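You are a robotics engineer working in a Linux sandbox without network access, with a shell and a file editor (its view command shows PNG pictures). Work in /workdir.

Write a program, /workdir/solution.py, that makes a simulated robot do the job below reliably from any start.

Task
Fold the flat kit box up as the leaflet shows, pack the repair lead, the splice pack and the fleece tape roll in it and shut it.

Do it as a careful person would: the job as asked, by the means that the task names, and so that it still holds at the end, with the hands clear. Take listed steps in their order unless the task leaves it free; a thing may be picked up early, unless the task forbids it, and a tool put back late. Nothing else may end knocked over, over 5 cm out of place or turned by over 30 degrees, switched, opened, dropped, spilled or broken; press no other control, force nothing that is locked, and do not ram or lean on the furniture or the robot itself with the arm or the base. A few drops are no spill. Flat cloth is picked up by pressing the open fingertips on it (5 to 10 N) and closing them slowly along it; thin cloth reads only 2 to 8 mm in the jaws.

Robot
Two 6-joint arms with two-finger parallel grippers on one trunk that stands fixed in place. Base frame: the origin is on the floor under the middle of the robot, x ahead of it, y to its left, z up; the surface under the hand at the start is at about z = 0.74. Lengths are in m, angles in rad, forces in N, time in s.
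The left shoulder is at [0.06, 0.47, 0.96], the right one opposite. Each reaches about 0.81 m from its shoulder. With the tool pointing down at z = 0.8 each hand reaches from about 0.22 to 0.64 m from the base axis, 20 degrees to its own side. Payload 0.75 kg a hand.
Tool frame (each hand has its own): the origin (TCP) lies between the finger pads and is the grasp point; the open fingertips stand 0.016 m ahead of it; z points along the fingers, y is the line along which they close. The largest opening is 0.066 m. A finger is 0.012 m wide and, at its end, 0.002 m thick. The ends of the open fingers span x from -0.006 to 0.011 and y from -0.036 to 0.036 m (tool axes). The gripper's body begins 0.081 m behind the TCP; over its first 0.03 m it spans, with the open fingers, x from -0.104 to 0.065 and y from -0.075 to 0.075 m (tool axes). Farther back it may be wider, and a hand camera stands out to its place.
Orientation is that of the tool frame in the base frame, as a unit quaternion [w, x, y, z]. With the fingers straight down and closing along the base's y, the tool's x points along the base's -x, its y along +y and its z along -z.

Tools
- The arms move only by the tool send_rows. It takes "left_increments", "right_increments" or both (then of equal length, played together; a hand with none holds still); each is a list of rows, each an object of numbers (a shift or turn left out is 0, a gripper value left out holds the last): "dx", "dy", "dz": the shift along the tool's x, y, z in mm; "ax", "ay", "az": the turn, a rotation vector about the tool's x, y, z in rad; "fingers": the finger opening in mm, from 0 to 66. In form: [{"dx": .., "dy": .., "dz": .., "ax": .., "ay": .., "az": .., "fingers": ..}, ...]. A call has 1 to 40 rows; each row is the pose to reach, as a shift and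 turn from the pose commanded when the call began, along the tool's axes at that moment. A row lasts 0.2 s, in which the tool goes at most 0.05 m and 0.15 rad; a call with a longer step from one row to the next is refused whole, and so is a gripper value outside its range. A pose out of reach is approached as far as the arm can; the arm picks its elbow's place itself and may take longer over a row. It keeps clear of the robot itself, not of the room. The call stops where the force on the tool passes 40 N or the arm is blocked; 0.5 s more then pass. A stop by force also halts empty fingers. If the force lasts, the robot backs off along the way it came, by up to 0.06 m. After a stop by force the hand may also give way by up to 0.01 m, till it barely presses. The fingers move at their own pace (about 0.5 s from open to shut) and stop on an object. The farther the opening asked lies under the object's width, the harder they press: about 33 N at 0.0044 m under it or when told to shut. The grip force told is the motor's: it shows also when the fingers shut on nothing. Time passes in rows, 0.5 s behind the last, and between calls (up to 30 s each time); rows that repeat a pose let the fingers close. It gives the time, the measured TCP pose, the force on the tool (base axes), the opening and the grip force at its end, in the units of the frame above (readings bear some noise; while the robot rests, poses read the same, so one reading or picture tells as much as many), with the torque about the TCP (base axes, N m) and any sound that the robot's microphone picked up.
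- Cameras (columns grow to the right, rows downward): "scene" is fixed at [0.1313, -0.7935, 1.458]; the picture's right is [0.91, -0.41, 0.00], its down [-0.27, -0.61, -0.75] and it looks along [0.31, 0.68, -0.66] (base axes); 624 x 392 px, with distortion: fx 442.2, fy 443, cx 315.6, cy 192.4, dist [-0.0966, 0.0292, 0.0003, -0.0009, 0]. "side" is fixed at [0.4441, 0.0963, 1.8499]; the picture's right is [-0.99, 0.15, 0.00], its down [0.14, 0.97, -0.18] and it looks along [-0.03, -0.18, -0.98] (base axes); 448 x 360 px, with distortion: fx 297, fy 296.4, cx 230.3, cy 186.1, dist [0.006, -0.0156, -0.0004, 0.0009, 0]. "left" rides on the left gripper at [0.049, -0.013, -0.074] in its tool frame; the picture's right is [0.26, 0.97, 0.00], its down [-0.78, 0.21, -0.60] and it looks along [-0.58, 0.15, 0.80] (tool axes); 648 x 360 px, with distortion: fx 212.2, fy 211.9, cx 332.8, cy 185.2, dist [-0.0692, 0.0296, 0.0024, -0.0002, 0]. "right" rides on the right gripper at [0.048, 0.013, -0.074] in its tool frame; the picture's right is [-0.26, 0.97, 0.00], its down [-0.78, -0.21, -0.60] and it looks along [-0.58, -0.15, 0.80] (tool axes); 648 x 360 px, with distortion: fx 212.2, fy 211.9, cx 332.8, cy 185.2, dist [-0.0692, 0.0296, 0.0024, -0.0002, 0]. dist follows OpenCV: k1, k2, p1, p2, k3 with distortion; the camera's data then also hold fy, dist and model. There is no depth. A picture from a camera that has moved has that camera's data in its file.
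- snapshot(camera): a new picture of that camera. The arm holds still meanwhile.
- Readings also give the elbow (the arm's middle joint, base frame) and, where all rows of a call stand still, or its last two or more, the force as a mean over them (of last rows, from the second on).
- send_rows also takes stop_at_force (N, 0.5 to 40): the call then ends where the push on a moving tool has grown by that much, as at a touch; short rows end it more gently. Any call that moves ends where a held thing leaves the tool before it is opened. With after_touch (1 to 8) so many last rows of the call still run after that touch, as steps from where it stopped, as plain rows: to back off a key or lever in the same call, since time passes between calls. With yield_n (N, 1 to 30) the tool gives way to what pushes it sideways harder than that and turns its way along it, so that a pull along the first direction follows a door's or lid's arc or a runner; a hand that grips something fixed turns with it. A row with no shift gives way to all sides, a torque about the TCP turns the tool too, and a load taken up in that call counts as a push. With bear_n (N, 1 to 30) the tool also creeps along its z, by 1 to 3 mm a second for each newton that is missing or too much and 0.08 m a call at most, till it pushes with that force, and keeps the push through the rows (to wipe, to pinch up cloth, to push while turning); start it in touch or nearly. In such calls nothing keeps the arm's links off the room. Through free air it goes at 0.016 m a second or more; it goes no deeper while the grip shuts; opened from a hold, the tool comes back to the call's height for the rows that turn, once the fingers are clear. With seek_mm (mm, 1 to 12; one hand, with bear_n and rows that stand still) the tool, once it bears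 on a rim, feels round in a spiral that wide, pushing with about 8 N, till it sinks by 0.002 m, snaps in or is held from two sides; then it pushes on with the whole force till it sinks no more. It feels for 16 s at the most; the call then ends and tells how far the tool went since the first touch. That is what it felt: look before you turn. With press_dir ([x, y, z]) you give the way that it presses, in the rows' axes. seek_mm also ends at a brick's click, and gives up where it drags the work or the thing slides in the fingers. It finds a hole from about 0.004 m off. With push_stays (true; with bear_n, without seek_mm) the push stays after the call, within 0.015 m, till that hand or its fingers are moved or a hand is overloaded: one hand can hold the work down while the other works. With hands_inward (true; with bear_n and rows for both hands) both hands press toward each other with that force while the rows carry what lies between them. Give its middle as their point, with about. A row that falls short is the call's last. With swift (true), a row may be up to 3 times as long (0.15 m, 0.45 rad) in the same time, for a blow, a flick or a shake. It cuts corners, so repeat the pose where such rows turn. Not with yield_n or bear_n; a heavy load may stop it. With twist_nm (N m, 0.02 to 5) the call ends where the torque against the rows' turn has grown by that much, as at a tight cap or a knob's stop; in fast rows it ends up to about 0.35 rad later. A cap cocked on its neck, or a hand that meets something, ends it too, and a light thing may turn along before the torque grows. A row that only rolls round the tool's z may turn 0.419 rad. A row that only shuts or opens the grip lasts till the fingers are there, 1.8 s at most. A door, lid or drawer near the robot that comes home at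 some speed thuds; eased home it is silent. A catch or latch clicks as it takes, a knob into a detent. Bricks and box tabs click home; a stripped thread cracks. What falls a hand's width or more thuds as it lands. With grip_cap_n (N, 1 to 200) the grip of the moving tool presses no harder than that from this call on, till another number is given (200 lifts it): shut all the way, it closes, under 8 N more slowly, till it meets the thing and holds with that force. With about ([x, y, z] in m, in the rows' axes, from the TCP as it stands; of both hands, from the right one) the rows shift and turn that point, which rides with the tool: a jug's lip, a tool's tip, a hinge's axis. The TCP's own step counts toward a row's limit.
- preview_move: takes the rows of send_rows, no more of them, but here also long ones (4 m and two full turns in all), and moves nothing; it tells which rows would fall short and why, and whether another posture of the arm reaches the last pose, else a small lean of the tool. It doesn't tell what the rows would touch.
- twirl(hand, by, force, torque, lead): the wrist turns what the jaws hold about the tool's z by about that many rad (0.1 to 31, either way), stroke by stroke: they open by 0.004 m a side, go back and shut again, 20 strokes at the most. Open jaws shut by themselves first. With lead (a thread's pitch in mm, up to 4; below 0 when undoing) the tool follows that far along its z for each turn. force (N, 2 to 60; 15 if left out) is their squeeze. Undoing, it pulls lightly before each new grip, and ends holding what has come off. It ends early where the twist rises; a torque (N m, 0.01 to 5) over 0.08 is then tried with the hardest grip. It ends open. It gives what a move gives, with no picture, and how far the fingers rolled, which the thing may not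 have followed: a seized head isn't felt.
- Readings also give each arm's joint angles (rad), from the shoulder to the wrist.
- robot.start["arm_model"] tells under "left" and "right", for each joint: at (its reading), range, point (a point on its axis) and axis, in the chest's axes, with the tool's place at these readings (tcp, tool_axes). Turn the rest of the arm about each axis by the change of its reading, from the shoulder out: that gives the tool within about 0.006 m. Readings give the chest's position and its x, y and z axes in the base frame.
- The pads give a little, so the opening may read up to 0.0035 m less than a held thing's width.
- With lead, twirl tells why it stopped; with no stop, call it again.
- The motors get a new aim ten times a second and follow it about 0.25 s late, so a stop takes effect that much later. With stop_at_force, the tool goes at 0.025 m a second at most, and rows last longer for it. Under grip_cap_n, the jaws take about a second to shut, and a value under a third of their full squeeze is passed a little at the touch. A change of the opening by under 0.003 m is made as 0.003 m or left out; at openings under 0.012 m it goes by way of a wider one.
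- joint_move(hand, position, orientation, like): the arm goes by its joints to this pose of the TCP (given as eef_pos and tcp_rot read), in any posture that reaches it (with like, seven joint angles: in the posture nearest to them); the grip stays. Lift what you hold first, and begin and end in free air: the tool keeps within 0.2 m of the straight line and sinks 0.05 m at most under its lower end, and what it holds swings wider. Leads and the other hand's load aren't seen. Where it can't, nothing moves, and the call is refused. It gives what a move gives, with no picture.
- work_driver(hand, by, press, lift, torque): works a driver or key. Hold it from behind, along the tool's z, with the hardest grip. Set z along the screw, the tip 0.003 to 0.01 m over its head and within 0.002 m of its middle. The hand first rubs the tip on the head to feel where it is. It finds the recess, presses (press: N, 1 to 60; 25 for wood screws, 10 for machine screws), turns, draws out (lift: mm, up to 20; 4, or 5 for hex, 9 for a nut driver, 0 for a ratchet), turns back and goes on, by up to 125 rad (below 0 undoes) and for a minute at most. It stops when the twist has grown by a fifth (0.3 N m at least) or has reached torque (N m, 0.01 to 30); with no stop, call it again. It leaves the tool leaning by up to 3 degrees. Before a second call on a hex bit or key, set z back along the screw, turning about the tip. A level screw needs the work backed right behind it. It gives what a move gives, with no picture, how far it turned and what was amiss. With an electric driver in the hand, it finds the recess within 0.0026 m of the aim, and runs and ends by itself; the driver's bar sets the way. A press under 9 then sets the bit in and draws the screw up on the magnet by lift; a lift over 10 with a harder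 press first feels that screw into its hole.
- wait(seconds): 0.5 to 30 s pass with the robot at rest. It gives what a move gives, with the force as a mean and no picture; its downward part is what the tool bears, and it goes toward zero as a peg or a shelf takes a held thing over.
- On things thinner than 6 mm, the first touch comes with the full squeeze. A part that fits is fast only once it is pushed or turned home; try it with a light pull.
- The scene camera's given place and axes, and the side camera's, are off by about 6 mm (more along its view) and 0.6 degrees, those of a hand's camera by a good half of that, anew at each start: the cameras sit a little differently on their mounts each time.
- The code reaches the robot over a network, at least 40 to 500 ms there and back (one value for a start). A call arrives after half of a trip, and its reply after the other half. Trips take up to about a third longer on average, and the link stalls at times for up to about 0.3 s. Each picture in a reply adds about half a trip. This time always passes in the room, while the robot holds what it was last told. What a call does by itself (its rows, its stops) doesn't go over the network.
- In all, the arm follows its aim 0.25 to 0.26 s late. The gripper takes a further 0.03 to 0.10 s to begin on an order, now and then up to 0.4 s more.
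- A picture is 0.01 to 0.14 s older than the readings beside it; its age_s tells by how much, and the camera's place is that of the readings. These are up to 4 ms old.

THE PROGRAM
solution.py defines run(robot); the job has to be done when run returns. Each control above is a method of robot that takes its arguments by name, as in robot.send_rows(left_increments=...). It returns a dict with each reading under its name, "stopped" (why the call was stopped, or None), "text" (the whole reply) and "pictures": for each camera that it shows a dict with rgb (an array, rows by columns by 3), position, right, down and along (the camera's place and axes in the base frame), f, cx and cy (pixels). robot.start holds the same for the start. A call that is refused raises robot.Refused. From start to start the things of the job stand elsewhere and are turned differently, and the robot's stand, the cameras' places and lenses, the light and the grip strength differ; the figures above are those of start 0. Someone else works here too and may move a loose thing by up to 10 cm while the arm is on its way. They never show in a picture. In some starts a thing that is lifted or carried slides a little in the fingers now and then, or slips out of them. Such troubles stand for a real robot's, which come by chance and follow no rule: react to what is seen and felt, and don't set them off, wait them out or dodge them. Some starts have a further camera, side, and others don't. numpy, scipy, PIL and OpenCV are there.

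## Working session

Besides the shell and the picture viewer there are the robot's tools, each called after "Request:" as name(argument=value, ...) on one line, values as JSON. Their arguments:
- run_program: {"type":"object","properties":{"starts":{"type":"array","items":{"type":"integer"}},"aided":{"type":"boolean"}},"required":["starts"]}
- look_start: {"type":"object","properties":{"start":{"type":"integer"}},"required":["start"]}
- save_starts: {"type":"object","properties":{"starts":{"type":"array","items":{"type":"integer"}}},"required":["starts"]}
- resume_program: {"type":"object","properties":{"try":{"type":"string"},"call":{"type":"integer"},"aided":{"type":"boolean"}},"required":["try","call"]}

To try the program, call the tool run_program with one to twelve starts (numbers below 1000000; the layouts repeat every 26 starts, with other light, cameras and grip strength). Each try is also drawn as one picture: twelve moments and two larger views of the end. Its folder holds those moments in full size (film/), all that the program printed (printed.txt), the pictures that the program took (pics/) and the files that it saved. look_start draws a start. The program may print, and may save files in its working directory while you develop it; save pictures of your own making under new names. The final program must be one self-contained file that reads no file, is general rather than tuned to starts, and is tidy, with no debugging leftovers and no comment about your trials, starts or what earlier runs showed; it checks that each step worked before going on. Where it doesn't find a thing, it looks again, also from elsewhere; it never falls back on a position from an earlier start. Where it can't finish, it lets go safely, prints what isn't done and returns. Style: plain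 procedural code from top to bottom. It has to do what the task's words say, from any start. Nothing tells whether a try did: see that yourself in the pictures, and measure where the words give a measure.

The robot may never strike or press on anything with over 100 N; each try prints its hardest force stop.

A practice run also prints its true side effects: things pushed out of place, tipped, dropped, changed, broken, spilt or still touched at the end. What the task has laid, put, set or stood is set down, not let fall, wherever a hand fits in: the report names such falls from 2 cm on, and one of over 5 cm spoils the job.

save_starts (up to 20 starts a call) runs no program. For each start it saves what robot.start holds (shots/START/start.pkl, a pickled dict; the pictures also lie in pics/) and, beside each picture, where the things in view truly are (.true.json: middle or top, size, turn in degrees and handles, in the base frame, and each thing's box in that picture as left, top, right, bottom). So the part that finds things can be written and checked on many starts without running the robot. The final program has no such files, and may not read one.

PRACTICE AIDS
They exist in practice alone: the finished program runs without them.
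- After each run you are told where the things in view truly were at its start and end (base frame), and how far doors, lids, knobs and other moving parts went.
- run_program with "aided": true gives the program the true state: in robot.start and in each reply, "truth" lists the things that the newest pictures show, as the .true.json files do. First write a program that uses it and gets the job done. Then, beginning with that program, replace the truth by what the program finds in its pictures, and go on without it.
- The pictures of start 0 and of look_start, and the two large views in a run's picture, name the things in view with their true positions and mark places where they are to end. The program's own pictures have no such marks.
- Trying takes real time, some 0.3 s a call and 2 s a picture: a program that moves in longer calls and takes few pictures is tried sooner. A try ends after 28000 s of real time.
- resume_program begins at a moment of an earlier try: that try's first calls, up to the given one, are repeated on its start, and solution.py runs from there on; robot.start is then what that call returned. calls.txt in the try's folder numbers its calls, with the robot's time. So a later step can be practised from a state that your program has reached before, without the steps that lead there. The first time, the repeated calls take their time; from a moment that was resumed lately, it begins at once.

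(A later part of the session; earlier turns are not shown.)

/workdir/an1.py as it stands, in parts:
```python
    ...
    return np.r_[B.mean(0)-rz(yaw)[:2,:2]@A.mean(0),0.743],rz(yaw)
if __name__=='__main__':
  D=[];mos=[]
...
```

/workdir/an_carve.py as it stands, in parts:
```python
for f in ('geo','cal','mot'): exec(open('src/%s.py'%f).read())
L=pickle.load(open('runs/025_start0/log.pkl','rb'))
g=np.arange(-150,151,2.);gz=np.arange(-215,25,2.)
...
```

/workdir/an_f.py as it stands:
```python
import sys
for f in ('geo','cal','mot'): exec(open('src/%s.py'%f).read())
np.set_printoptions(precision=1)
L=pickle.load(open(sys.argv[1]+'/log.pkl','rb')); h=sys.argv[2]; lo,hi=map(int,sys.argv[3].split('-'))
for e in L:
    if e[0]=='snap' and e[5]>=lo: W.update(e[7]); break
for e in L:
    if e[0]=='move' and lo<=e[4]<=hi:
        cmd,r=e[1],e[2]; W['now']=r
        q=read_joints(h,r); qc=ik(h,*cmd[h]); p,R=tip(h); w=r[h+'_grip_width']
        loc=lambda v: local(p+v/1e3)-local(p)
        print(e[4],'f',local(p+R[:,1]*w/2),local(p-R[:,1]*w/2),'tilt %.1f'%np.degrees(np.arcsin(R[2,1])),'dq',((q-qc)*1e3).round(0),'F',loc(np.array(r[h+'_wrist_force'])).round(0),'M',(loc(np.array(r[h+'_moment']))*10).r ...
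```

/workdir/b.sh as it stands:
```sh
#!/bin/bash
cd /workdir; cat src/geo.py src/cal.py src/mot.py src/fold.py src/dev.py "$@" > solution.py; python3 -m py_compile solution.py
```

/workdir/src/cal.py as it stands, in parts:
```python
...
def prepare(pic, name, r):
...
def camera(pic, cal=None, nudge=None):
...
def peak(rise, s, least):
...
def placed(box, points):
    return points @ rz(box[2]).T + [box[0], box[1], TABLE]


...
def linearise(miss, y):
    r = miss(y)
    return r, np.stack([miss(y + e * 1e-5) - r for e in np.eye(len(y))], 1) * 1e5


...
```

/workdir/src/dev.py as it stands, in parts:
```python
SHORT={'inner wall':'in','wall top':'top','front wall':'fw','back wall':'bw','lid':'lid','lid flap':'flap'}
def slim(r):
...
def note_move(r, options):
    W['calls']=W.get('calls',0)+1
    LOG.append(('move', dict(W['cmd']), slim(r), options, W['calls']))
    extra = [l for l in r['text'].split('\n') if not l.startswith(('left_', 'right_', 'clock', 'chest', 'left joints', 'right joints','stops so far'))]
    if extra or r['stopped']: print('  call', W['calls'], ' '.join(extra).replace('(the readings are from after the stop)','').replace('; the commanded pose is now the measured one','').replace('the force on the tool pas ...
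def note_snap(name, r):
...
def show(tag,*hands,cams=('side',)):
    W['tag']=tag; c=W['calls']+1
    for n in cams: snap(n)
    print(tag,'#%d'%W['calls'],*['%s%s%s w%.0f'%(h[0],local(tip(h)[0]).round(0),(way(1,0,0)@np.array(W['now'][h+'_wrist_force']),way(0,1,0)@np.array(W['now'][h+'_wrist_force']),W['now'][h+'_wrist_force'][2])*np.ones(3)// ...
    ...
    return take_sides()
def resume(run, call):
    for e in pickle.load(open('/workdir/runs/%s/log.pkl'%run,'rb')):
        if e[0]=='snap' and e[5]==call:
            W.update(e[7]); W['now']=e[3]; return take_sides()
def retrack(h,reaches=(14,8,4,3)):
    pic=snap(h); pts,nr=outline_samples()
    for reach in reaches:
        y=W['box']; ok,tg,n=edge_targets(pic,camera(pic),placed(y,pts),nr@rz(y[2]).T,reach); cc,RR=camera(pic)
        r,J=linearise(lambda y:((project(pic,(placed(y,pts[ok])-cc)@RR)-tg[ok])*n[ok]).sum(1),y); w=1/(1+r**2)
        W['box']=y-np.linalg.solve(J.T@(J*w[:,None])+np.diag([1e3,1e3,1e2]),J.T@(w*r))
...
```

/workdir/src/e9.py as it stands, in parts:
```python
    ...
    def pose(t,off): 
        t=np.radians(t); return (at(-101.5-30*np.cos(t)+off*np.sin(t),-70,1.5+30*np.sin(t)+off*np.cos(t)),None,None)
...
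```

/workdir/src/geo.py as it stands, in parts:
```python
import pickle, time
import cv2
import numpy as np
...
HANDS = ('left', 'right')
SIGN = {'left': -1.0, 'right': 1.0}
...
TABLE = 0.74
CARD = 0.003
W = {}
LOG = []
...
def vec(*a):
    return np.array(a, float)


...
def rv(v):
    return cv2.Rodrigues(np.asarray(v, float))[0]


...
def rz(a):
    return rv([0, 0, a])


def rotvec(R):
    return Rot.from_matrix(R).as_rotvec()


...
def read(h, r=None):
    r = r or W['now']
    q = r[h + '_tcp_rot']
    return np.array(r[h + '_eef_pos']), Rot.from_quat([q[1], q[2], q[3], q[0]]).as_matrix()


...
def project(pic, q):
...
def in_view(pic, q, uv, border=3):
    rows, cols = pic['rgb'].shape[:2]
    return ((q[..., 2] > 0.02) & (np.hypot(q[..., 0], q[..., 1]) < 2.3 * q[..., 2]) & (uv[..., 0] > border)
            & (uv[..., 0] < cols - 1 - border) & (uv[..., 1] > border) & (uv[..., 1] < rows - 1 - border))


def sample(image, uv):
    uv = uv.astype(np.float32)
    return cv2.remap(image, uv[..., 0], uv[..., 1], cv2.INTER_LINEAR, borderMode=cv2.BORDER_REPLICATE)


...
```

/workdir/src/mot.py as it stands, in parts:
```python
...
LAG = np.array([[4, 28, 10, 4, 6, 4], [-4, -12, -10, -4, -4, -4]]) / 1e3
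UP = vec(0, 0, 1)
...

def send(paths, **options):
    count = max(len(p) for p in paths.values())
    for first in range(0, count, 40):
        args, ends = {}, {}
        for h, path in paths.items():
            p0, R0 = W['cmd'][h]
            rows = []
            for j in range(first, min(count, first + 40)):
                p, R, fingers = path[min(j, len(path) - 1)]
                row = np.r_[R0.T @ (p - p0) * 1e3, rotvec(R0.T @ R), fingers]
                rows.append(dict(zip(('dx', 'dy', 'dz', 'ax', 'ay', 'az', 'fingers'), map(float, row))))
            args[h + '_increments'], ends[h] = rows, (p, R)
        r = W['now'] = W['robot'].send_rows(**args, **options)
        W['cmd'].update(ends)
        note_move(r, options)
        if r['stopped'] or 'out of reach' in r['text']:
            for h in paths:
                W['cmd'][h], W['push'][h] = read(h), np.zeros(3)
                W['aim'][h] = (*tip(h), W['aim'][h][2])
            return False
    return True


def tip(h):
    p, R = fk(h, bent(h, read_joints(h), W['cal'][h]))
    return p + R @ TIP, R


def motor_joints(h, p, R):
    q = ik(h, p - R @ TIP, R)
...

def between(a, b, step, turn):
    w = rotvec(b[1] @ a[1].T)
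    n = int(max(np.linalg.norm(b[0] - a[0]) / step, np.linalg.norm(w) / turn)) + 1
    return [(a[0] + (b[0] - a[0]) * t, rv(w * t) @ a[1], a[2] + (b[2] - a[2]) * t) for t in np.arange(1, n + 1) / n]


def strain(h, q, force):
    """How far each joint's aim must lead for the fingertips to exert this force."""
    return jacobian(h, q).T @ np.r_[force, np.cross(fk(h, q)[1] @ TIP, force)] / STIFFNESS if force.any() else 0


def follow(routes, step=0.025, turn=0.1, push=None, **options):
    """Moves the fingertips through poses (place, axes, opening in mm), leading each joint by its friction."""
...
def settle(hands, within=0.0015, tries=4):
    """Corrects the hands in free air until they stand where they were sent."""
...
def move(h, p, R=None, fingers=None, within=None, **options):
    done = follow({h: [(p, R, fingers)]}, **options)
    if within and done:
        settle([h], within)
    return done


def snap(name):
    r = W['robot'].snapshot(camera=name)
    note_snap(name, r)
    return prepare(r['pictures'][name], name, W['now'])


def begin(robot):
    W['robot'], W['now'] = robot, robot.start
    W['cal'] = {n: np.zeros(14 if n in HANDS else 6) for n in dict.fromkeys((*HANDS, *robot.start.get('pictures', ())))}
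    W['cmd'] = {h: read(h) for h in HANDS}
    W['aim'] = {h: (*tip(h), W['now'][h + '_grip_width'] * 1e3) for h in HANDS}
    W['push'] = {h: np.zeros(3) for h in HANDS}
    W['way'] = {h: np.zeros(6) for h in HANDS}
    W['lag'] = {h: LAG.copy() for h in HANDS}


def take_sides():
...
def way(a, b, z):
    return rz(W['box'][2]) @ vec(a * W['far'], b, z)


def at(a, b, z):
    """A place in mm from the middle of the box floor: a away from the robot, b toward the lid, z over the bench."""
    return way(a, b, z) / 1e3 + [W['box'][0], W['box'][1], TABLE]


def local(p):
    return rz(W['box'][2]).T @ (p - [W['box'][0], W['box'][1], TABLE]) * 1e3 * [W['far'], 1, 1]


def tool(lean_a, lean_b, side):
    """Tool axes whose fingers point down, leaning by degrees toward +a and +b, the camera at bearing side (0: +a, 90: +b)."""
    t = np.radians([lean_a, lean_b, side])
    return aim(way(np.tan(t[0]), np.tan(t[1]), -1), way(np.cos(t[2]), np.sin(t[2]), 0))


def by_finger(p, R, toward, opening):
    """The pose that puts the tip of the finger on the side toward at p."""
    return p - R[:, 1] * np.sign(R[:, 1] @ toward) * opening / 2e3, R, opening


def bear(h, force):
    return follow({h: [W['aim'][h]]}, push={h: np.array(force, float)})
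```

Request:
resume_program(try="023_start0", call=115, aided=true)

```text
start 0: the program ran to its end; ended at 270 s after 25 calls; force stops 0; side effects: kit box is still touched; picture: runs/027_start0/film.png
truly, at the start (base frame, m): flat kit box middle [0.423, -0.054, 0.741], turned -179.0 degrees; repair lead middle [0.415, 0.324, 0.75], turned -129.0 degrees; flat kit box inside top [0.423, -0.056, 0.743], turned -179.0 degrees; splice pack middle [0.558, 0.316, 0.751], turned 127.0 degrees; fleece tape roll middle [0.518, -0.493, 0.749], turned 78.0 degrees; flat kit box inner wall middle [0.42, 0.126, 0.741], turned to 0.0 degrees (shut 90.0, open 0.0); flat kit box wall top middle [0.42, 0.099, 0.741], turned to -0.0 degrees (shut 90.0, open 0.0); flat kit box front wall middle [0.421, 0.072, 0.741], turned to -0.0 degrees (shut 90.0, open 0.0); flat kit box right front ear middle [0.295, 0.071, 0.741], turned to -0.0 degrees (shut 90.0, open 0.0); flat kit box left front ear middle [0.546, 0.076, 0.741], turned to -0.0 degrees (shut 90.0, open 0.0); flat kit box right back ear middle [0.3, -0.182, 0.741], turned to 0.0 degrees (shut 90.0, open 0.0); flat kit box right side middle [0.297, -0.057, 0.741], turned to 0.0 degrees (shut 90.0, open 0.0); flat kit box back wall middle [0.426, -0.18, 0.741], turned to -0.0 degrees (shut 90.0, open 0.0); flat kit box right lid wing middle [0.312, -0.306, 0.741], turned to 0.0 degrees (shut 90.0, open 0.0); flat kit box left side middle [0.549, -0.052, 0.741], turned to 0.0 degrees (shut 90.0, open 0.0); flat kit box lid middle [0.428, -0.3, 0.741], turned to 0.0 degrees (shut 90.0, open 0.0)
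truly, at the end (base frame, m): flat kit box middle [0.401, -0.011, 0.741], turned -179.0 degrees; repair lead middle [0.415, 0.324, 0.75], turned -129.0 degrees; flat kit box inside top [0.401, -0.013, 0.743], turned -179.0 degrees; splice pack middle [0.558, 0.316, 0.751], turned 127.0 degrees; fleece tape roll middle [0.518, -0.493, 0.749], turned 78.0 degrees; flat kit box right front ear middle [0.274, 0.113, 0.751], turned to -0.0 degrees (shut 90.0, open 0.0); flat kit box back wall middle [0.404, -0.137, 0.741], turned to 0.1 degrees (shut 90.0, open 0.0); flat kit box right side middle [0.277, -0.014, 0.751], turned to 24.0 degrees (shut 90.0, open 0.0); flat kit box front wall middle [0.398, 0.115, 0.742], turned to 0.3 degrees (shut 90.0, open 0.0); flat kit box right back ear middle [0.28, -0.139, 0.751], turned to 0.1 degrees (shut 90.0, open 0.0); flat kit box wall top middle [0.397, 0.142, 0.742], turned to -0.1 degrees (shut 90.0, open 0.0); flat kit box inner wall middle [0.396, 0.169, 0.742], turned to 0.0 degrees (shut 90.0, open 0.0); flat kit box left side middle [0.526, -0.008, 0.742], turned to 1.0 degrees (shut 90.0, open 0.0); flat kit box left back ear middle [0.529, -0.133, 0.742], turned to 0.1 degrees (shut 90.0, open 0.0); flat kit box lid middle [0.406, -0.257, 0.742], turned to -0.1 degrees (shut 90.0, open 0.0); flat kit box right lid wing middle [0.291, -0.263, 0.742], turned to 0.2 degrees (shut 90.0, open 0.0)
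truly, parts that move: flat kit box inner wall turns from 90 (shut) to 0 (open) degrees: 0 at the start, 0 to 0 on the way, 0 at the end; flat kit box wall top turns from 90 (shut) to 0 (open) degrees: -0 at the start, -0.1 to -0 on the way, -0.1 at the end; flat kit box front wall turns from 90 (shut) to 0 (open) degrees: -0 at the start, -0 to 0.3 on the way, 0.3 at the end; flat kit box right front ear turns from 90 (shut) to 0 (open) degrees: -0 at the start, -0.4 to -0 on the way, -0 at the end; flat kit box left front ear turns from 90 (shut) to 0 (open) degrees: -0 at the start, -0 to 0.3 on the way, 0.3 at the end; flat kit box right back ear turns from 90 (shut) to 0 (open) degrees: 0 at the start, 0 to 0.1 on the way, 0.1 at the end; flat kit box right side turns from 90 (shut) to 0 (open) degrees: 0 at the start, 0 to 72.5 on the way, 24 at the end; flat kit box back wall turns from 90 (shut) to 0 (open) degrees: -0 at the start, -0 to 0.1 on the way, 0.1 at the end
to Ns=53 F [  9. -10.  -6.] set Ns=57 later Ns=57
to Ns=32 F [ 3. -2.  8.] set Ns=55 later Ns=55
to  F [ 1. -1.  8.] set Ns=24 later Ns=24
end #140 Fs=1 Ns=24 |401 -11 741 -179 t0
```

```bash
cd /workdir
cat > src/trk.py <<'E'


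def both(half):
    return half + [(-a, b) for a, b in half[::-1]]


# Each panel of the blank, in mm: the panel it hangs on, its crease's distance from the floor's middle,
# the way it lies from that crease, and its outline.
PANELS = {
    'floor': (None, 0, (0, 0), both([(101.5, -101.5), (101.5, 101.5)])),
    'front': ('floor', 101.5, (0, -1), both([(102.5, -101.5), (102.5, -149.5)])),
    'top': ('front', 149.5, (0, -1), both([(99, -149.5), (99, -156.2)])),
    'inner': ('top', 156.2, (0, -1), both([(99, -156.2), (96.2, -201.7), (72.5, -201.7), (71, -204.7), (39.5, -204.7), (38, -201.7)])),
    'back': ('floor', 101.5, (0, 1), both([(102.5, 101.5), (102.5, 149.7)])),
    'lid': ('back', 149.7, (0, 1), both([(98.3, 149.7), (98.3, 342.7)])),
    'flap': ('lid', 342.7, (0, 1), both([(93, 342.7), (80.8, 384.7)]))}
for side, s in (('near', -1), ('far', 1)):
    PANELS[side + ' side'] = ('floor', 101.5, (s, 0), np.array([(101.5, -98.2), (149.9, -98.2), (149.9, 98.2), (101.5, 98.2)]) * [s, 1])
    PANELS[side + ' front ear'] = (side + ' side', 98.2, (0, -1), np.array(
        [(104.5, -98.2), (104.5, -157.2), (137.9, -157.2), (147.9, -138.1), (147.9, -98.2)]) * [s, 1])
    PANELS[side + ' back ear'] = (side + ' side', 98.2, (0, 1), np.array(
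        [(104.5, 98.2), (104.5, 155.5), (137.9, 155.5), (147.9, 136.1), (147.9, 98.2)]) * [s, 1])
    PANELS[side + ' wing'] = ('lid', 97, (s, 0), np.array(
        [(97, 157.7), (98.5, 157.7), (111.2, 162.9), (122.7, 175.1), (137.3, 200.7), (137.3, 322.4), (97, 338.5)]) * [s, 1])
NAMES = list(PANELS)


def panel_samples():
    """Points along the panels' edges, their outward normals and their panels; and a map of the flat blank's panels."""
    points, normals, owners, chart = [], [], [], np.full((1300, 700), -1, np.int16)
    for k, name in enumerate(NAMES):
        corners = np.array(PANELS[name][3], float)
        cv2.fillPoly(chart, [np.round(corners * 2 + [350, 450]).astype(np.int32)], k)
        turning = np.sign(cv2.contourArea(corners.astype(np.float32), True))
        for a, b in zip(corners, np.roll(corners, -1, 0)):
            length = np.linalg.norm(b - a)
            t = (b - a) / length
            for s in np.linspace(3, length - 3, max(2, int(length / 6))) if length > 10 else ():
                points.append([*(a + t * s), 0])
                normals.append(vec(t[1], -t[0], 0) * turning)
                owners.append(k)
    return np.array(points), np.array(normals), np.array(owners), chart


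EDGE_POINTS, EDGE_NORMALS, EDGE_OWNERS, CHART = panel_samples()


def frames(state):
    """For each panel the turn and shift that take its flat mid-plane (mm) to its place in the room (m)."""
    turns, shifts = [rz(state[2]) * [W['far'], 1, 1] / 1e3], [vec(state[0], state[1], TABLE + CARD / 2)]
    for name, angle in zip(NAMES[1:], state[3:]):
        parent, distance, out = PANELS[name][:3]
        out, k = vec(*out, 0), NAMES.index(parent)
        R = (np.eye(3) + (np.cos(angle) - 1) * (np.outer(out, out) + np.outer(UP, UP))
             + np.sin(angle) * (np.outer(UP, out) - np.outer(out, UP)))
        shifts.append(shifts[k] + turns[k] @ (out - R @ out) * distance)
        turns.append(turns[k] @ R)
    return np.array(turns), np.array(shifts)


def box_state():
    return np.r_[W['box'], np.radians([W['fold'][name] for name in NAMES[1:]])]


def in_room(state, points, owners):
    turns, shifts = frames(state)
    return np.einsum('nij,nj->ni', turns[owners], points) + shifts[owners]


def first_hit(state, eye, targets):
    """Which panel a ray from the eye to each target meets first (-1: none), and at what share of the way."""
    turns, shifts = frames(state)
    start = np.einsum('kji,kj->ki', turns, eye - shifts) * 1e6
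    ray = np.einsum('kji,nj->nki', turns, targets - eye) * 1e6
    share = -start[:, 2] / np.where(np.abs(ray[..., 2]) < 1e-9, 1e-9, ray[..., 2])
    spot = np.clip((start[:, :2] + ray[..., :2] * share[..., None]) * 2 + [350.5, 450.5], 0, [699, 1299]).astype(int)
    share = np.where((CHART[spot[..., 1], spot[..., 0]] == np.arange(len(NAMES))) & (share > 0), share, np.inf)
    return np.where(np.isfinite(share.min(1)), share.argmin(1), -1), share.min(1)


def visible_edges(pic, state):
    """The edge points that the picture should show, their pixels and normals, and whether card lies behind them."""
    c, R = camera(pic)
    middle = in_room(state, EDGE_POINTS, EDGE_OWNERS)
    ahead = in_room(state, EDGE_POINTS + np.cross(UP, EDGE_NORMALS), EDGE_OWNERS) - middle
    across = np.cross(ahead, middle - c)
    across /= np.linalg.norm(across, axis=1)[:, None] + 1e-12
    flat = np.einsum('nji,nj->ni', frames(state)[0][EDGE_OWNERS], across) * 1e3
    facing = (flat * EDGE_NORMALS).sum(1)
    across, flat = across * np.sign(facing)[:, None], flat * np.sign(facing)[:, None]
    points = EDGE_POINTS + np.outer(np.sign(flat[:, 2]), UP) * 1.5
    rim = in_room(state, points, EDGE_OWNERS)
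    q = (rim - c) @ R
    uv = project(pic, q)
    along = project(pic, (rim + ahead - c) @ R) - uv
    n = along[:, ::-1] * [1, -1] / (np.linalg.norm(along, axis=1)[:, None] + 1e-9)
    n *= np.sign(((project(pic, (rim + across * 1e-3 - c) @ R) - uv) * n).sum(1))[:, None]
    behind, share = first_hit(state, c, rim + across * 0.004)
    seen = in_view(pic, q, uv, 5) & (first_hit(state, c, middle)[1] > 0.985) & (share > 1.08)
    return points[seen], EDGE_OWNERS[seen], uv[seen], n[seen], behind[seen] >= 0


def edge_strength(pic, uv, n, on_card, reach):
    """How much the picture looks like the card's edge at each step along the normals."""
    s = np.arange(-reach - 4, reach + 4.01, 0.5)
    line = uv[:, None] + n[:, None] * s[None, :, None]
    warm, shade = sample(pic['warm'], line), np.log(sample(pic['red'], line) + 20)
    card = np.maximum(warm[:, :-16], warm[:, 4:-12]) > 0.07
    against_bench = (warm[:, 6:-10] - warm[:, 10:-6]) * (warm[:, 16:] < 0.04) * (sample(pic['value'], line)[:, 16:] > 45)
    against_card = 0.5 * np.abs(shade[:, 6:-10] - shade[:, 10:-6]) * (warm[:, 16:] > 0.07)
    return np.where(on_card[:, None], against_card, against_bench) * card, s[8:-8]


def fit_box(pics, loose=(), reaches=(14, 9, 5, 3), drift=1.0):
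    """Fits the box's place and its creases' angles to the edges in the pictures; loose creases may have moved far."""
    state = mean = box_state()
    spread = np.r_[0.01 * drift, 0.01 * drift, 0.05 * drift, [0.3 if name in loose else 0.01 for name in NAMES[1:]]]
    for reach in reaches:
        A, b, found, wanted = np.diag(spread ** -2.0), (mean - state) / spread ** 2, 0, 1
        for pic in pics:
            points, owners, uv, n, on_card = visible_edges(pic, state)
            if len(points) < 10:
                continue
            ok, shift = peak(*edge_strength(pic, uv, n, on_card, reach), 0.07)
            if ok.sum() < 10:
                continue
            c, R = camera(pic)
            target = (uv + n * shift[:, None])[ok]
            r, J = linearise(lambda y: ((project(pic, (in_room(y, points[ok], owners[ok]) - c) @ R) - target) * n[ok]).sum(1), state)
            w = np.where(on_card[ok], 0.3, 1) / (1 + (r / max(1, reach / 4)) ** 2) / max(2, reach / 2) ** 2
            A, b = A + J.T @ (J * w[:, None]), b - J.T @ (w * r)
            found, wanted = found + (np.abs(r) < 2).sum(), wanted + len(points)
        state = state + np.linalg.solve(A, b)
    W['box'], W['fold'] = state[:3], dict(zip(NAMES[1:], np.degrees(state[3:])))
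    return found / wanted


def find_fold(pics, name, low, high):
    """Sets a crease to the angle at which its panel's edges agree best with the pictures."""
    family = [k for k, other in enumerate(NAMES) if other == name or PANELS[other][0] == name]
    angles, scores = np.arange(low, high + 1, 2.0), []
    for W['fold'][name] in angles:
        scores.append(0)
        for pic in pics:
            points, owners, uv, n, on_card = visible_edges(pic, box_state())
            own = np.isin(owners, family)
            if own.any():
                strength = edge_strength(pic, uv[own], n[own], on_card[own], 2)[0].max(1)
                scores[-1] += (np.minimum(strength, 0.2) - 0.03).sum()
    W['fold'][name] = angles[np.argmax(scores)]
    return max(scores)
E
cat > an_t.py <<'E'
import sys
for f in ('geo','cal','mot','trk'): exec(open('src/%s.py'%f).read())
TN={'inner':'inner wall','top':'wall top','front':'front wall','back':'back wall','lid':'lid','flap':'lid flap'}
def tname(n):
    if n in TN: return TN[n]
    w=n.split(); return ('right ' if (w[0]=='near')==(W['far']<0) else 'left ')+' '.join(w[1:]).replace('wing','lid wing')
def overlay(pic,txt=''):
    im=cv2.resize(pic['rgb'][...,::-1],None,fx=1,fy=1).copy()
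    p,o,uv,n,oc=visible_edges(pic,box_state())
    for u,c in zip(uv,oc): cv2.circle(im,tuple((u*8).round().astype(int)),8,(0,0,255) if c else (0,255,0),-1,cv2.LINE_AA,3)
    c=np.zeros((392,648,3),np.uint8); c[:im.shape[0],:im.shape[1]]=im; cv2.putText(c,txt,(4,385),0,0.55,(0,255,255),1); return c
def sheet(ims,cols=2):
    while len(ims)%cols: ims.append(ims[0]*0)
    cv2.imwrite('v/a.jpg',np.vstack([np.hstack(ims[i:i+cols]) for i in range(0,len(ims),cols)]))
if __name__=='__main__':
    L=pickle.load(open(sys.argv[1]+'/log.pkl','rb')); calls=[int(x) for x in sys.argv[2].split(',')]; names=sys.argv[3].split(',')
    T={}; ims=[]
    for e in L:
        if e[0]!='snap': continue
        T.update({t['name'].replace('flat kit box ',''):t for t in e[4] or []})
        if e[5] not in calls: continue
        W.update(e[7]); W['fold']={n:T.get(tname(n),{}).get('now',0) for n in NAMES[1:]}; true=dict(W['fold'])
        pic=prepare(e[2],e[1],e[3]); t0=time.time()
        for n in names: W['fold'][n]+=15
        fit_box([pic],names,(20,12,6))
        sc=[find_fold([pic],n,0,100) for n in names]; g=fit_box([pic],names,(6,4,3))
        b=T['flat kit box']
        print(e[5],'%.2f'%g,np.round(sc,1),' '.join('%s %.0f/%.0f'%(n,W['fold'][n],true[n]) for n in names),(W['box'][:2]-b['centre'][:2])*1e3,'%.1f/%d'%(np.degrees(W['box'][2]),b['yaw']),'%.1fs'%(time.time()-t0))
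        ims.append(overlay(pic,str(e[5])))
    sheet(ims[-4:])
E
python3 an_t.py runs/023_start0 26,43,59,72,87,101,117 'near side'
```

```text
26 0.74 [4.6] near side -0/0 [8.75 2.16] 180.6/-179 0.3s
43 0.71 [4.1] near side 18/16 [8.63 5.69] 181.3/-179 0.3s
59 0.48 [6.2] near side 28/26 [7.98 9.6 ] 181.7/-178 0.3s
72 0.41 [4.5] near side 42/37 [ 5.5  11.19] 182.7/-177 0.3s
87 0.50 [11.4] near side 71/72 [7.77 9.4 ] 181.2/-179 0.3s
101 0.42 [9.1] near side 72/72 [ 6.66 11.12] 181.6/-179 0.3s
117 0.61 [16.1] near side 81/72 [1.32 9.14] 182.0/-179 0.3s
```

View /workdir/v/a.jpg

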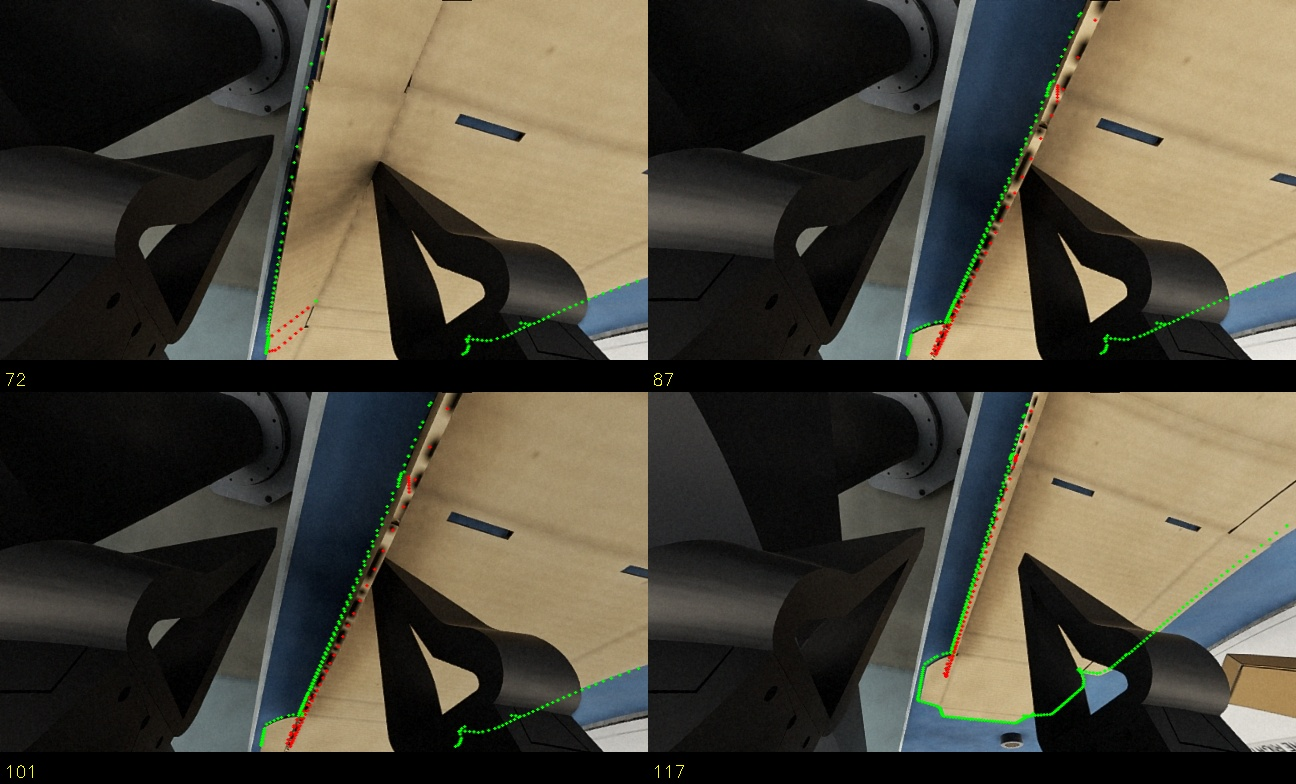

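```bash
cd /workdir; cat > an_s.py <<'E'
exec(open('an_t.py').read().split("if __name__")[0])
L=pickle.load(open('runs/021_start0/log.pkl','rb'))
S=[e for e in L if e[0]=='snap']
W.update([e for e in S if e[5]==23][0][7]); 
e0=[e for e in S if e[5]>=20][0]; print([(e[5],e[1]) for e in S[:14]])
L=pickle.load(open('runs/023_start0/log.pkl','rb'))
for e in [e for e in L if e[0]=='snap' and e[5] in (26,37)]:
    W.update(e[7]); pic=prepare(e[2],e[1],e[3]); c,R=camera(pic); print('cam',local(c))
    for z in (0,3):
        A,B=np.meshgrid(np.arange(-80,-30,0.1),np.arange(-105,-85,0.1))
        G=np.array([at(0,0,z)])+(A[...,None]*way(1,0,0)+B[...,None]*way(0,1,0))/1e3
        m=sample(pic['warm'],project(pic,(G-c)@R))<-0.05
        cols=m.sum(0)>20; rows=m.sum(1)>150
        print(e[5],z,A[0][cols][[0,-1]],B[:,0][rows][[0,-1]])
E
python3 an_s.py; python3 - <<'E'
import pickle
L=pickle.load(open('/workdir/runs/023_start0/log.pkl','rb'))
print([e[2]['text'].split('\n')[0] for e in L if e[0]=='move' and e[2]['stopped']][0])
print([e[2]['stopped'] for e in L if e[0]=='move' and e[2]['stopped']][0])
print([l[:150] for l in [e[2]['text'] for e in L if e[0]=='move' and e[2]['stopped']][0].split('\n') if 'stop' in l])
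E
python3 an_f.py runs/023_start0 left 73-84 | cut -c1-150
```

```text
[(2, 'left'), (3, 'right'), (5, 'left'), (6, 'right'), (8, 'left'), (9, 'right'), (11, 'left'), (12, 'right'), (14, 'left'), (15, 'right'), (21, 'left'), (22, 'right'), (23, 'side'), (26, 'right')]
cam [-143.82 -101.74  133.03]
26 0 [-69.  -34.4] [-99.1 -95.5]
26 3 [-70.6 -36.9] [-99.1 -95.7]
cam [-142.56  -98.91   93.61]
37 0 [-75.6 -41.1] [-97.3 -93.5]
37 3 [-77.8 -44.4] [-97.4 -93.7]
clock: 126.1
stopped in row 2 (left hand): the held thing left the tool; the commanded pose is now the measured one
['stopped in row 2 (left hand): the held thing left the tool; the commanded pose is now the measured one']
73 f [-101.5  -49.9    3. ] [-148.3  -50.     1.5] tilt 1.9 dq [ -1.   4. -21.  -5.   2.  -2.] F [ 6. 14.  2.] M [ 1.  1. -1.] w46.8 g1 
74 f [-103.8  -51.3    2.2] [-144.4  -51.5    0.9] tilt 1.8 dq [  7. -28.  -2.  -8.   2.   8.] F [ -8. -11.  15.] M [-1.  4.  1.] w40.6 g0 
75 f [-104.6  -51.2    2.5] [-138.   -51.3    1.5] tilt 1.8 dq [  7. -35.  -7.  -9.   9.  10.] F [-1. -2.  2.] M [-2.  4.  0.] w33.5 g3 STOP
76 f [-101.3  -49.9    4.5] [-129.1  -49.9    3.6] tilt 2.0 dq [  3. -13.   7.  -7.   3.   7.] F [ 1.  0. -1.] M [-2.  2. -0.] w27.9 g1 STOP
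77 f [-102.2  -48.9    6.3] [-125.1  -49.     5.6] tilt 1.9 dq [  5. -18.   9.  -3.  -2.   6.] F [-4. -9.  7.] M [1. 2. 0.] w22.9 g8 
78 f [-102.5  -48.8    6.9] [-118.9  -48.9    6.4] tilt 1.9 dq [  4. -18.   7.  -2.   2.   3.] F [-2. -4.  1.] M [-0.  3.  0.] w16.4 g6 STOP
79 f [-101.9  -48.8    6.8] [-113.1  -48.8    6.4] tilt 1.9 dq [  5. -18.   7.  -4.   2.   3.] F [ 5.  9. -0.] M [ 4.  0. -1.] w11.2 g2 STOP
80 f [-103.7  -49.2    5.7] [-109.6  -49.3    5.5] tilt 1.9 dq [  8. -19.  13.  -4.  -3.   5.] F [-2. -2. -1.] M [-1.  3.  0.] w5.9 g3 STOP
81 f [-101.5  -48.6    5.6] [-103.4  -48.6    5.6] tilt 1.9 dq [  6. -15.   6.  -4.   0.   2.] F [ -9. -14.   5.] M [-4.  4. -1.] w1.9 g33 
82 f [-101.5  -48.6    5.6] [-103.4  -48.6    5.6] tilt 1.9 dq [ 4. -9.  0. -4.  1. -1.] F [ -5. -11.   2.] M [-4.  4. -0.] w1.9 g33 
84 f [-101.9  -46.8    4.8] [-103.3  -46.8    6.2] tilt -45.1 dq [  5. -15.  13.  -3. -10.   0.] F [-19. -19.   6.] M [0. 5. 0.] w1.9 g33 
```

```bash
cd /workdir; python3 - <<'E'
s=open('src/trk.py').read()
s=s.replace("""    for k, name in enumerate(NAMES):
        corners = np.array(PANELS[name][3], float)
        cv2.fillPoly(chart, [np.round(corners * 2 + [350, 450]).astype(np.int32)], k)
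        turning = np.sign(cv2.contourArea(corners.astype(np.float32), True))
""","""    shapes = [(k, np.array(PANELS[name][3], float), 1) for k, name in enumerate(NAMES)]
    for k, corners, solid in shapes + [(0, SLOT * [s, 1], -1) for s in (1, -1)]:
        cv2.fillPoly(chart, [np.round(corners * 2 + [350, 450]).astype(np.int32)], k if solid > 0 else -1)
        turning = solid * np.sign(cv2.contourArea(corners.astype(np.float32), True))
""")
s=s.replace("NAMES = list(PANELS)\n","NAMES = list(PANELS)\nSLOT = np.array([(38, -96.8), (73, -96.8), (73, -92.8), (38, -92.8)])\n")
s=s.replace("rim + across * 0.004","middle + across * 0.0025").replace("(warm[:, 16:] < 0.04)","(np.minimum(warm[:, 12:-4], warm[:, 16:]) < 0.04)")
s=s.replace("    for reach in reaches:\n        A, b, found","    for reach in reaches:\n        A, b, found")
open('src/trk.py','w').write(s)
s=open('src/mot.py').read()
a=s.index('def send('); b=s.index('def tip(')
s=s[:a]+'''def send(paths, **options):
    """Plays the hands' poses; a stop because card gave way between the fingers only interrupts them."""
    count = max(len(path) for path in paths.values())
    paths = {h: path + path[-1:] * (count - len(path)) for h, path in paths.items()}
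    while any(paths.values()):
        args = {}
        for h, path in paths.items():
            p0, R0 = W['cmd'][h]
            rows = [np.r_[R0.T @ (p - p0) * 1e3, rotvec(R0.T @ R), fingers] for p, R, fingers in path[:40]]
            args[h + '_increments'] = [dict(zip(('dx', 'dy', 'dz', 'ax', 'ay', 'az', 'fingers'), map(float, row))) for row in rows]
            W['cmd'][h] = path[:40][-1][:2]
        r = W['now'] = W['robot'].send_rows(**args, **options)
        note_move(r, options)
        if not r['stopped'] and 'out of reach' not in r['text']:
            paths = {h: path[40:] for h, path in paths.items()}
            continue
        W['cmd'].update({h: read(h) for h in paths})
        gave = re.search(r'row (\\d+).*left the tool', r['stopped'] or '')
        if not gave or W['load']:
            for h in paths:
                W['push'][h], W['aim'][h] = np.zeros(3), (*tip(h), W['aim'][h][2])
            return False
        for h, path in paths.items():
            rest = path[min(int(gave[1]), len(path) - 1):]
            paths[h] = [blend((*read(h), rest[0][2]), rest[0], t) for t in (0.35, 0.7)] + rest
    return True


'''+s[b:]
a=s.index('def between('); b=s.index('def strain(')
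s=s[:a]+'''def blend(a, b, t):
    return a[0] + (b[0] - a[0]) * t, rv(rotvec(b[1] @ a[1].T) * t) @ a[1], a[2] + (b[2] - a[2]) * t


def between(a, b, step, turn):
    n = int(max(np.linalg.norm(b[0] - a[0]) / step, np.linalg.norm(rotvec(b[1] @ a[1].T)) / turn)) + 1
    return [blend(a, b, t) for t in np.arange(1, n + 1) / n]


'''+s[b:]
s=s.replace("    W['lag'] = {h: LAG.copy() for h in HANDS}\n","    W['lag'] = {h: LAG.copy() for h in HANDS}\n    W['fold'], W['load'] = dict.fromkeys(NAMES[1:], 0.0), None\n")
open('src/mot.py','w').write(s)
s=open('src/geo.py').read().replace("import pickle, time","import pickle, time\nimport re"); open('src/geo.py','w').write(s)
E
sed -i 's#src/mot.py src/fold.py#src/mot.py src/trk.py src/fold.py#' b.sh
cat > src/fold.py <<'E'


def felt(h):
    return np.array(W['now'][h + '_wrist_force']), np.array(W['now'][h + '_moment']), W['now'][h + '_grasp_force']


def opening(h):
    return W['now'][h + '_grip_width'] * 1e3


def pause(seconds):
    W['now'] = W['robot'].wait(seconds=seconds)
    note_wait()


def end_of(h):
    """-1 for the hand at the box's front, +1 for the hand at its lid."""
    return -1 if h == W['front'] else 1


def rise(hands, height=90):
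    routes = {h: [(W['aim'][h][0] + UP * max(0, height - local(W['aim'][h][0])[2]) / 1e3, None, None)] for h in hands}
    return follow(routes, 0.04, push={h: np.zeros(3) for h in hands})


def travel(goals, height=110):
    """Lifts the hands, carries them across and lowers them to their goals."""
    routes = {}
    for h, (p, R, fingers) in goals.items():
        here = W['aim'][h][0]
        routes[h] = [(here + UP * max(0, TABLE + height / 1e3 - here[2]), None, None),
                     (p + UP * max(0, TABLE + height / 1e3 - p[2]), R, fingers), (p, R, fingers)]
    return follow(routes, 0.045, 0.14, push={h: np.zeros(3) for h in goals})


def lookout(h):
    s = end_of(h)
    return at(0, s * 150, 150), tool(0, -s * 15, s * 90), 66


def parking(h):
    s = end_of(h)
    return at(-20, s * 290, 150), tool(0, 0, s * 90), 66


def look(hands, ranges={}):
    """Refits the box to new pictures; ranges gives the creases that have moved and the angles between which they lie."""
    pics = [snap(h) for h in hands]
    fit_box(pics, ranges, (20, 12, 7))
    for name, (low, high) in ranges.items():
        find_fold(pics, name, low, high)
    quality = fit_box(pics, ranges, (6, 4, 3))
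    note_fit(quality, ranges)
    return quality


def survey(ranges={}):
    travel({h: lookout(h) for h in HANDS})
    return look(HANDS, ranges)


def slide_box(x, y, front_rows=(-170, -20), lid_rows=(190, 330)):
    start = W['box'].copy()
    goal = vec(x, y, np.round(start[2] / np.pi) * np.pi)
    spots = {}
    for h in HANDS:
        rows = np.linspace(*(front_rows if h == W['front'] else lid_rows), 8)
        grid = np.array([(x, y, 3) for x in np.arange(-70, 71, 20) for y in rows]) / 1e3
        off = [np.linalg.norm((placed(box, grid)[:, :2] - [0.38, -0.2 * SIGN[h]]) * [2, 1], axis=1) for box in (start, goal)]
        spots[h] = grid[np.max(off, 0).argmin()]
    poses = {h: [(placed(box, spots[h]), rz(box[2] - start[2]) @ tool(0, 0, 90 * end_of(h)), 20)
                 for box in np.linspace(start, goal, 8)] for h in HANDS}
    travel({h: (poses[h][0][0] + UP * 0.006, *poses[h][0][1:]) for h in HANDS})
    settle(HANDS, 0.003)
    follow({h: poses[h][:1] for h in HANDS}, push={h: -UP * 9 for h in HANDS})
    follow({h: poses[h][1:] for h in HANDS}, step=0.015)
    rise(HANDS)
    W['box'] = goal


def jaws(crease, tilt, width, inset=1.5):
    """The pose with one fingertip on the card just behind a crease, and the other toward its flap, raised by tilt degrees."""
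    out, upright = way(*crease['out'], 0), tool(*crease['tool'])
    R = rv(np.cross(out, UP) * np.radians(tilt)) @ upright
    return by_finger(at(*crease['place'], 3 + 5 * abs(upright[2, 0])) - out * inset / 1e3, R, -out, width)


def above(pose, mm):
    return (pose[0] + UP * mm / 1e3, *pose[1:])


def open_out(h, crease, tilt):
    wide = crease['length'] + 9
    follow({h: [jaws(crease, tilt * 0.7, (opening(h) + wide) / 2), jaws(crease, tilt * 0.4, wide), jaws(crease, -1, wide)]})


def prise(h, crease, tilt=36):
    """Clamps a flat flap between its edge and a fingertip that bears on the card behind its crease, and rocks it up."""
    inset = 6
    span = crease['length'] + inset
    move(h, *above(jaws(crease, -3, 66, inset), 8), within=0.002)
    move(h, *above(jaws(crease, -3, 66, inset), 0.5), within=0.0015, step=0.005)
    follow({h: [above(jaws(crease, -3, w, inset), 0.5) for w in np.linspace(66, span - 0.5, 4)]})
    bear(h, -UP * 20)
    route = [jaws(crease, t, span - 2, inset - 1) for t in (-3, -3, -3, -2.5, -2, -1.5, -1)]
    route += [jaws(crease, t, span - 4 - t / 12, inset - 3) for t in np.linspace(2, tilt, 8)]
    done = follow({h: [(p, R, span - 16) for p, R, _ in route]}, grip_cap_n=18)
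    held = done and opening(h) > span - 14
    note('prise', h)
    open_out(h, crease, tilt)
    return held


def squeeze(h, crease, cap):
    while opening(h) > 5:
        width = max(opening(h) - 6, 0)
        if not follow({h: [(*jaws(crease, -2, width + 1)[:2], width)] * 2}, grip_cap_n=cap) or opening(h) > width + 2:
            break
    return opening(h)


def rock(h, crease, cap, tilt=48):
    """With a fingertip in the crease, closes on the raised flap and bends it further. Gives the opening that held it."""
    bear(h, -UP * 15)
    width = squeeze(h, crease, cap)
    done = follow({h: [(*jaws(crease, t, width)[:2], max(0, width - 12)) for t in (-2, -2, *np.linspace(-2, tilt, 10))]})
    held = opening(h) if done and opening(h) > max(1, width - 10) else 0
    if 0 < held < 6:
        pause(25)
    note('rock %.1f' % width, h)
    open_out(h, crease, tilt)
    return held


def crease_up(h, name, crease):
    """Bends a flap that lies on the bench far over, so that it springs back to nearly upright."""
    for attempt in range(6):
        travel({h: above(jaws(crease, -3, 66), 80)}, 80)
        look([h], {name: (0, 90)} if attempt else {})
        if prise(h, crease):
            for cap in (20, 30, 30, 30, 30, 30):
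                if rock(h, crease, cap) < 6:
                    break
        rise([h], 110)
        W['fold'][name] = 60
        look([h], {name: (0, 90)})
        if W['fold'][name] > 68:
            return True
    return False


CREASES = {'near side': dict(place=(-101.5, -50), out=(-1, 0), length=48.4, tool=(0, 0, -90)),
           'far side': dict(place=(101.5, -82), out=(1, 0), length=48.4, tool=(0, 8, -90)),
           'near wing': dict(place=(-97, 270), out=(-1, 0), length=40.3, tool=(0, 0, 90)),
           'far wing': dict(place=(97, 295), out=(1, 0), length=40.3, tool=(0, 0, 90)),
           'flap': dict(place=(0, 342.7), out=(0, 1), length=42, tool=(0, 0, 180)),
           'inner': dict(place=(0, -149.5), out=(0, -1), length=52.2, tool=(0, 0, 180))}
E
cat >> src/dev.py <<'E'
TN={'inner':'inner wall','top':'wall top','front':'front wall','back':'back wall','lid':'lid','flap':'lid flap'}
def tname(n):
    if n in TN: return TN[n]
    w=n.split(); return ('right ' if (w[0]=='near')==(W['far']<0) else 'left ')+' '.join(w[1:]).replace('wing','lid wing')
def true_fold(n):
    t=W.get('truth',{}).get(tname(n)); return '%.0f%s'%(t['now'],'' if t['call']>W['calls']-3 else '?') if t else '-'
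def note_wait(): W['calls']+=1
def note(tag,h): print('  %s #%d w%.1f g%.0f F%.0f'%(tag,W['calls'],opening(h),felt(h)[2],np.linalg.norm(felt(h)[0])))
def note_fit(q,names):
    b=W.get('truth',{}).get('flat kit box')
    print('fit #%d q%.2f'%(W['calls'],q),'%.0f %.0f %.1f'%(*W['box'][:2]*1e3,np.degrees(W['box'][2])),'d%.0f %.0f %.1f'%(*(W['box'][:2]-b['centre'][:2])*1e3,(np.degrees(W['box'][2])-b['yaw']+180)%360-180) if b else '',*['%s %.0f/%s'%(''.join(x[:2] for x in n.split()),W['fold'][n],true_fold(n)) for n in names])
    LOG.append(('state',W['calls'],state()))
def resume(run, call):
    for e in pickle.load(open('/workdir/runs/%s/log.pkl'%run,'rb')):
        if e[0]=='snap' and e[5]==call: W.update(e[7]); W['now']=e[3]
        if e[0]=='state' and e[1]==call: W.update(e[2])
    assert W['calls']==call
    return W['front'],W['back']
E
python3 - <<'E'
s=open('/workdir/src/dev.py').read()
a=s.index('def resume('); b=s.index('def retrack')
s=s[:a]+s[b:]
s=s.replace("if extra or r['stopped']: print(","if (extra or r['stopped']) and 'left the tool' not in r['text']: print(")
open('/workdir/src/dev.py','w').write(s)
E
cat > src/e10.py <<'E'
def main():
    F,L=resume('021_start0',23)
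    look(HANDS); slide_box(0.41,0.06); survey()
    travel({L:parking(L)})
    for n in ('near side','far side'): print(n,crease_up(F,n,CREASES[n]))
    survey({'near side':(50,90),'far side':(50,90)})
    travel({F:parking(F)})
    for n in ('near wing','far wing','flap'): print(n,crease_up(L,n,CREASES[n]))
    survey({n:(50,90) for n in ('near wing','far wing','flap')})
    show('end',cams=('side','scene'))
E
./b.sh src/e10.py
```

```text
(no output)
```

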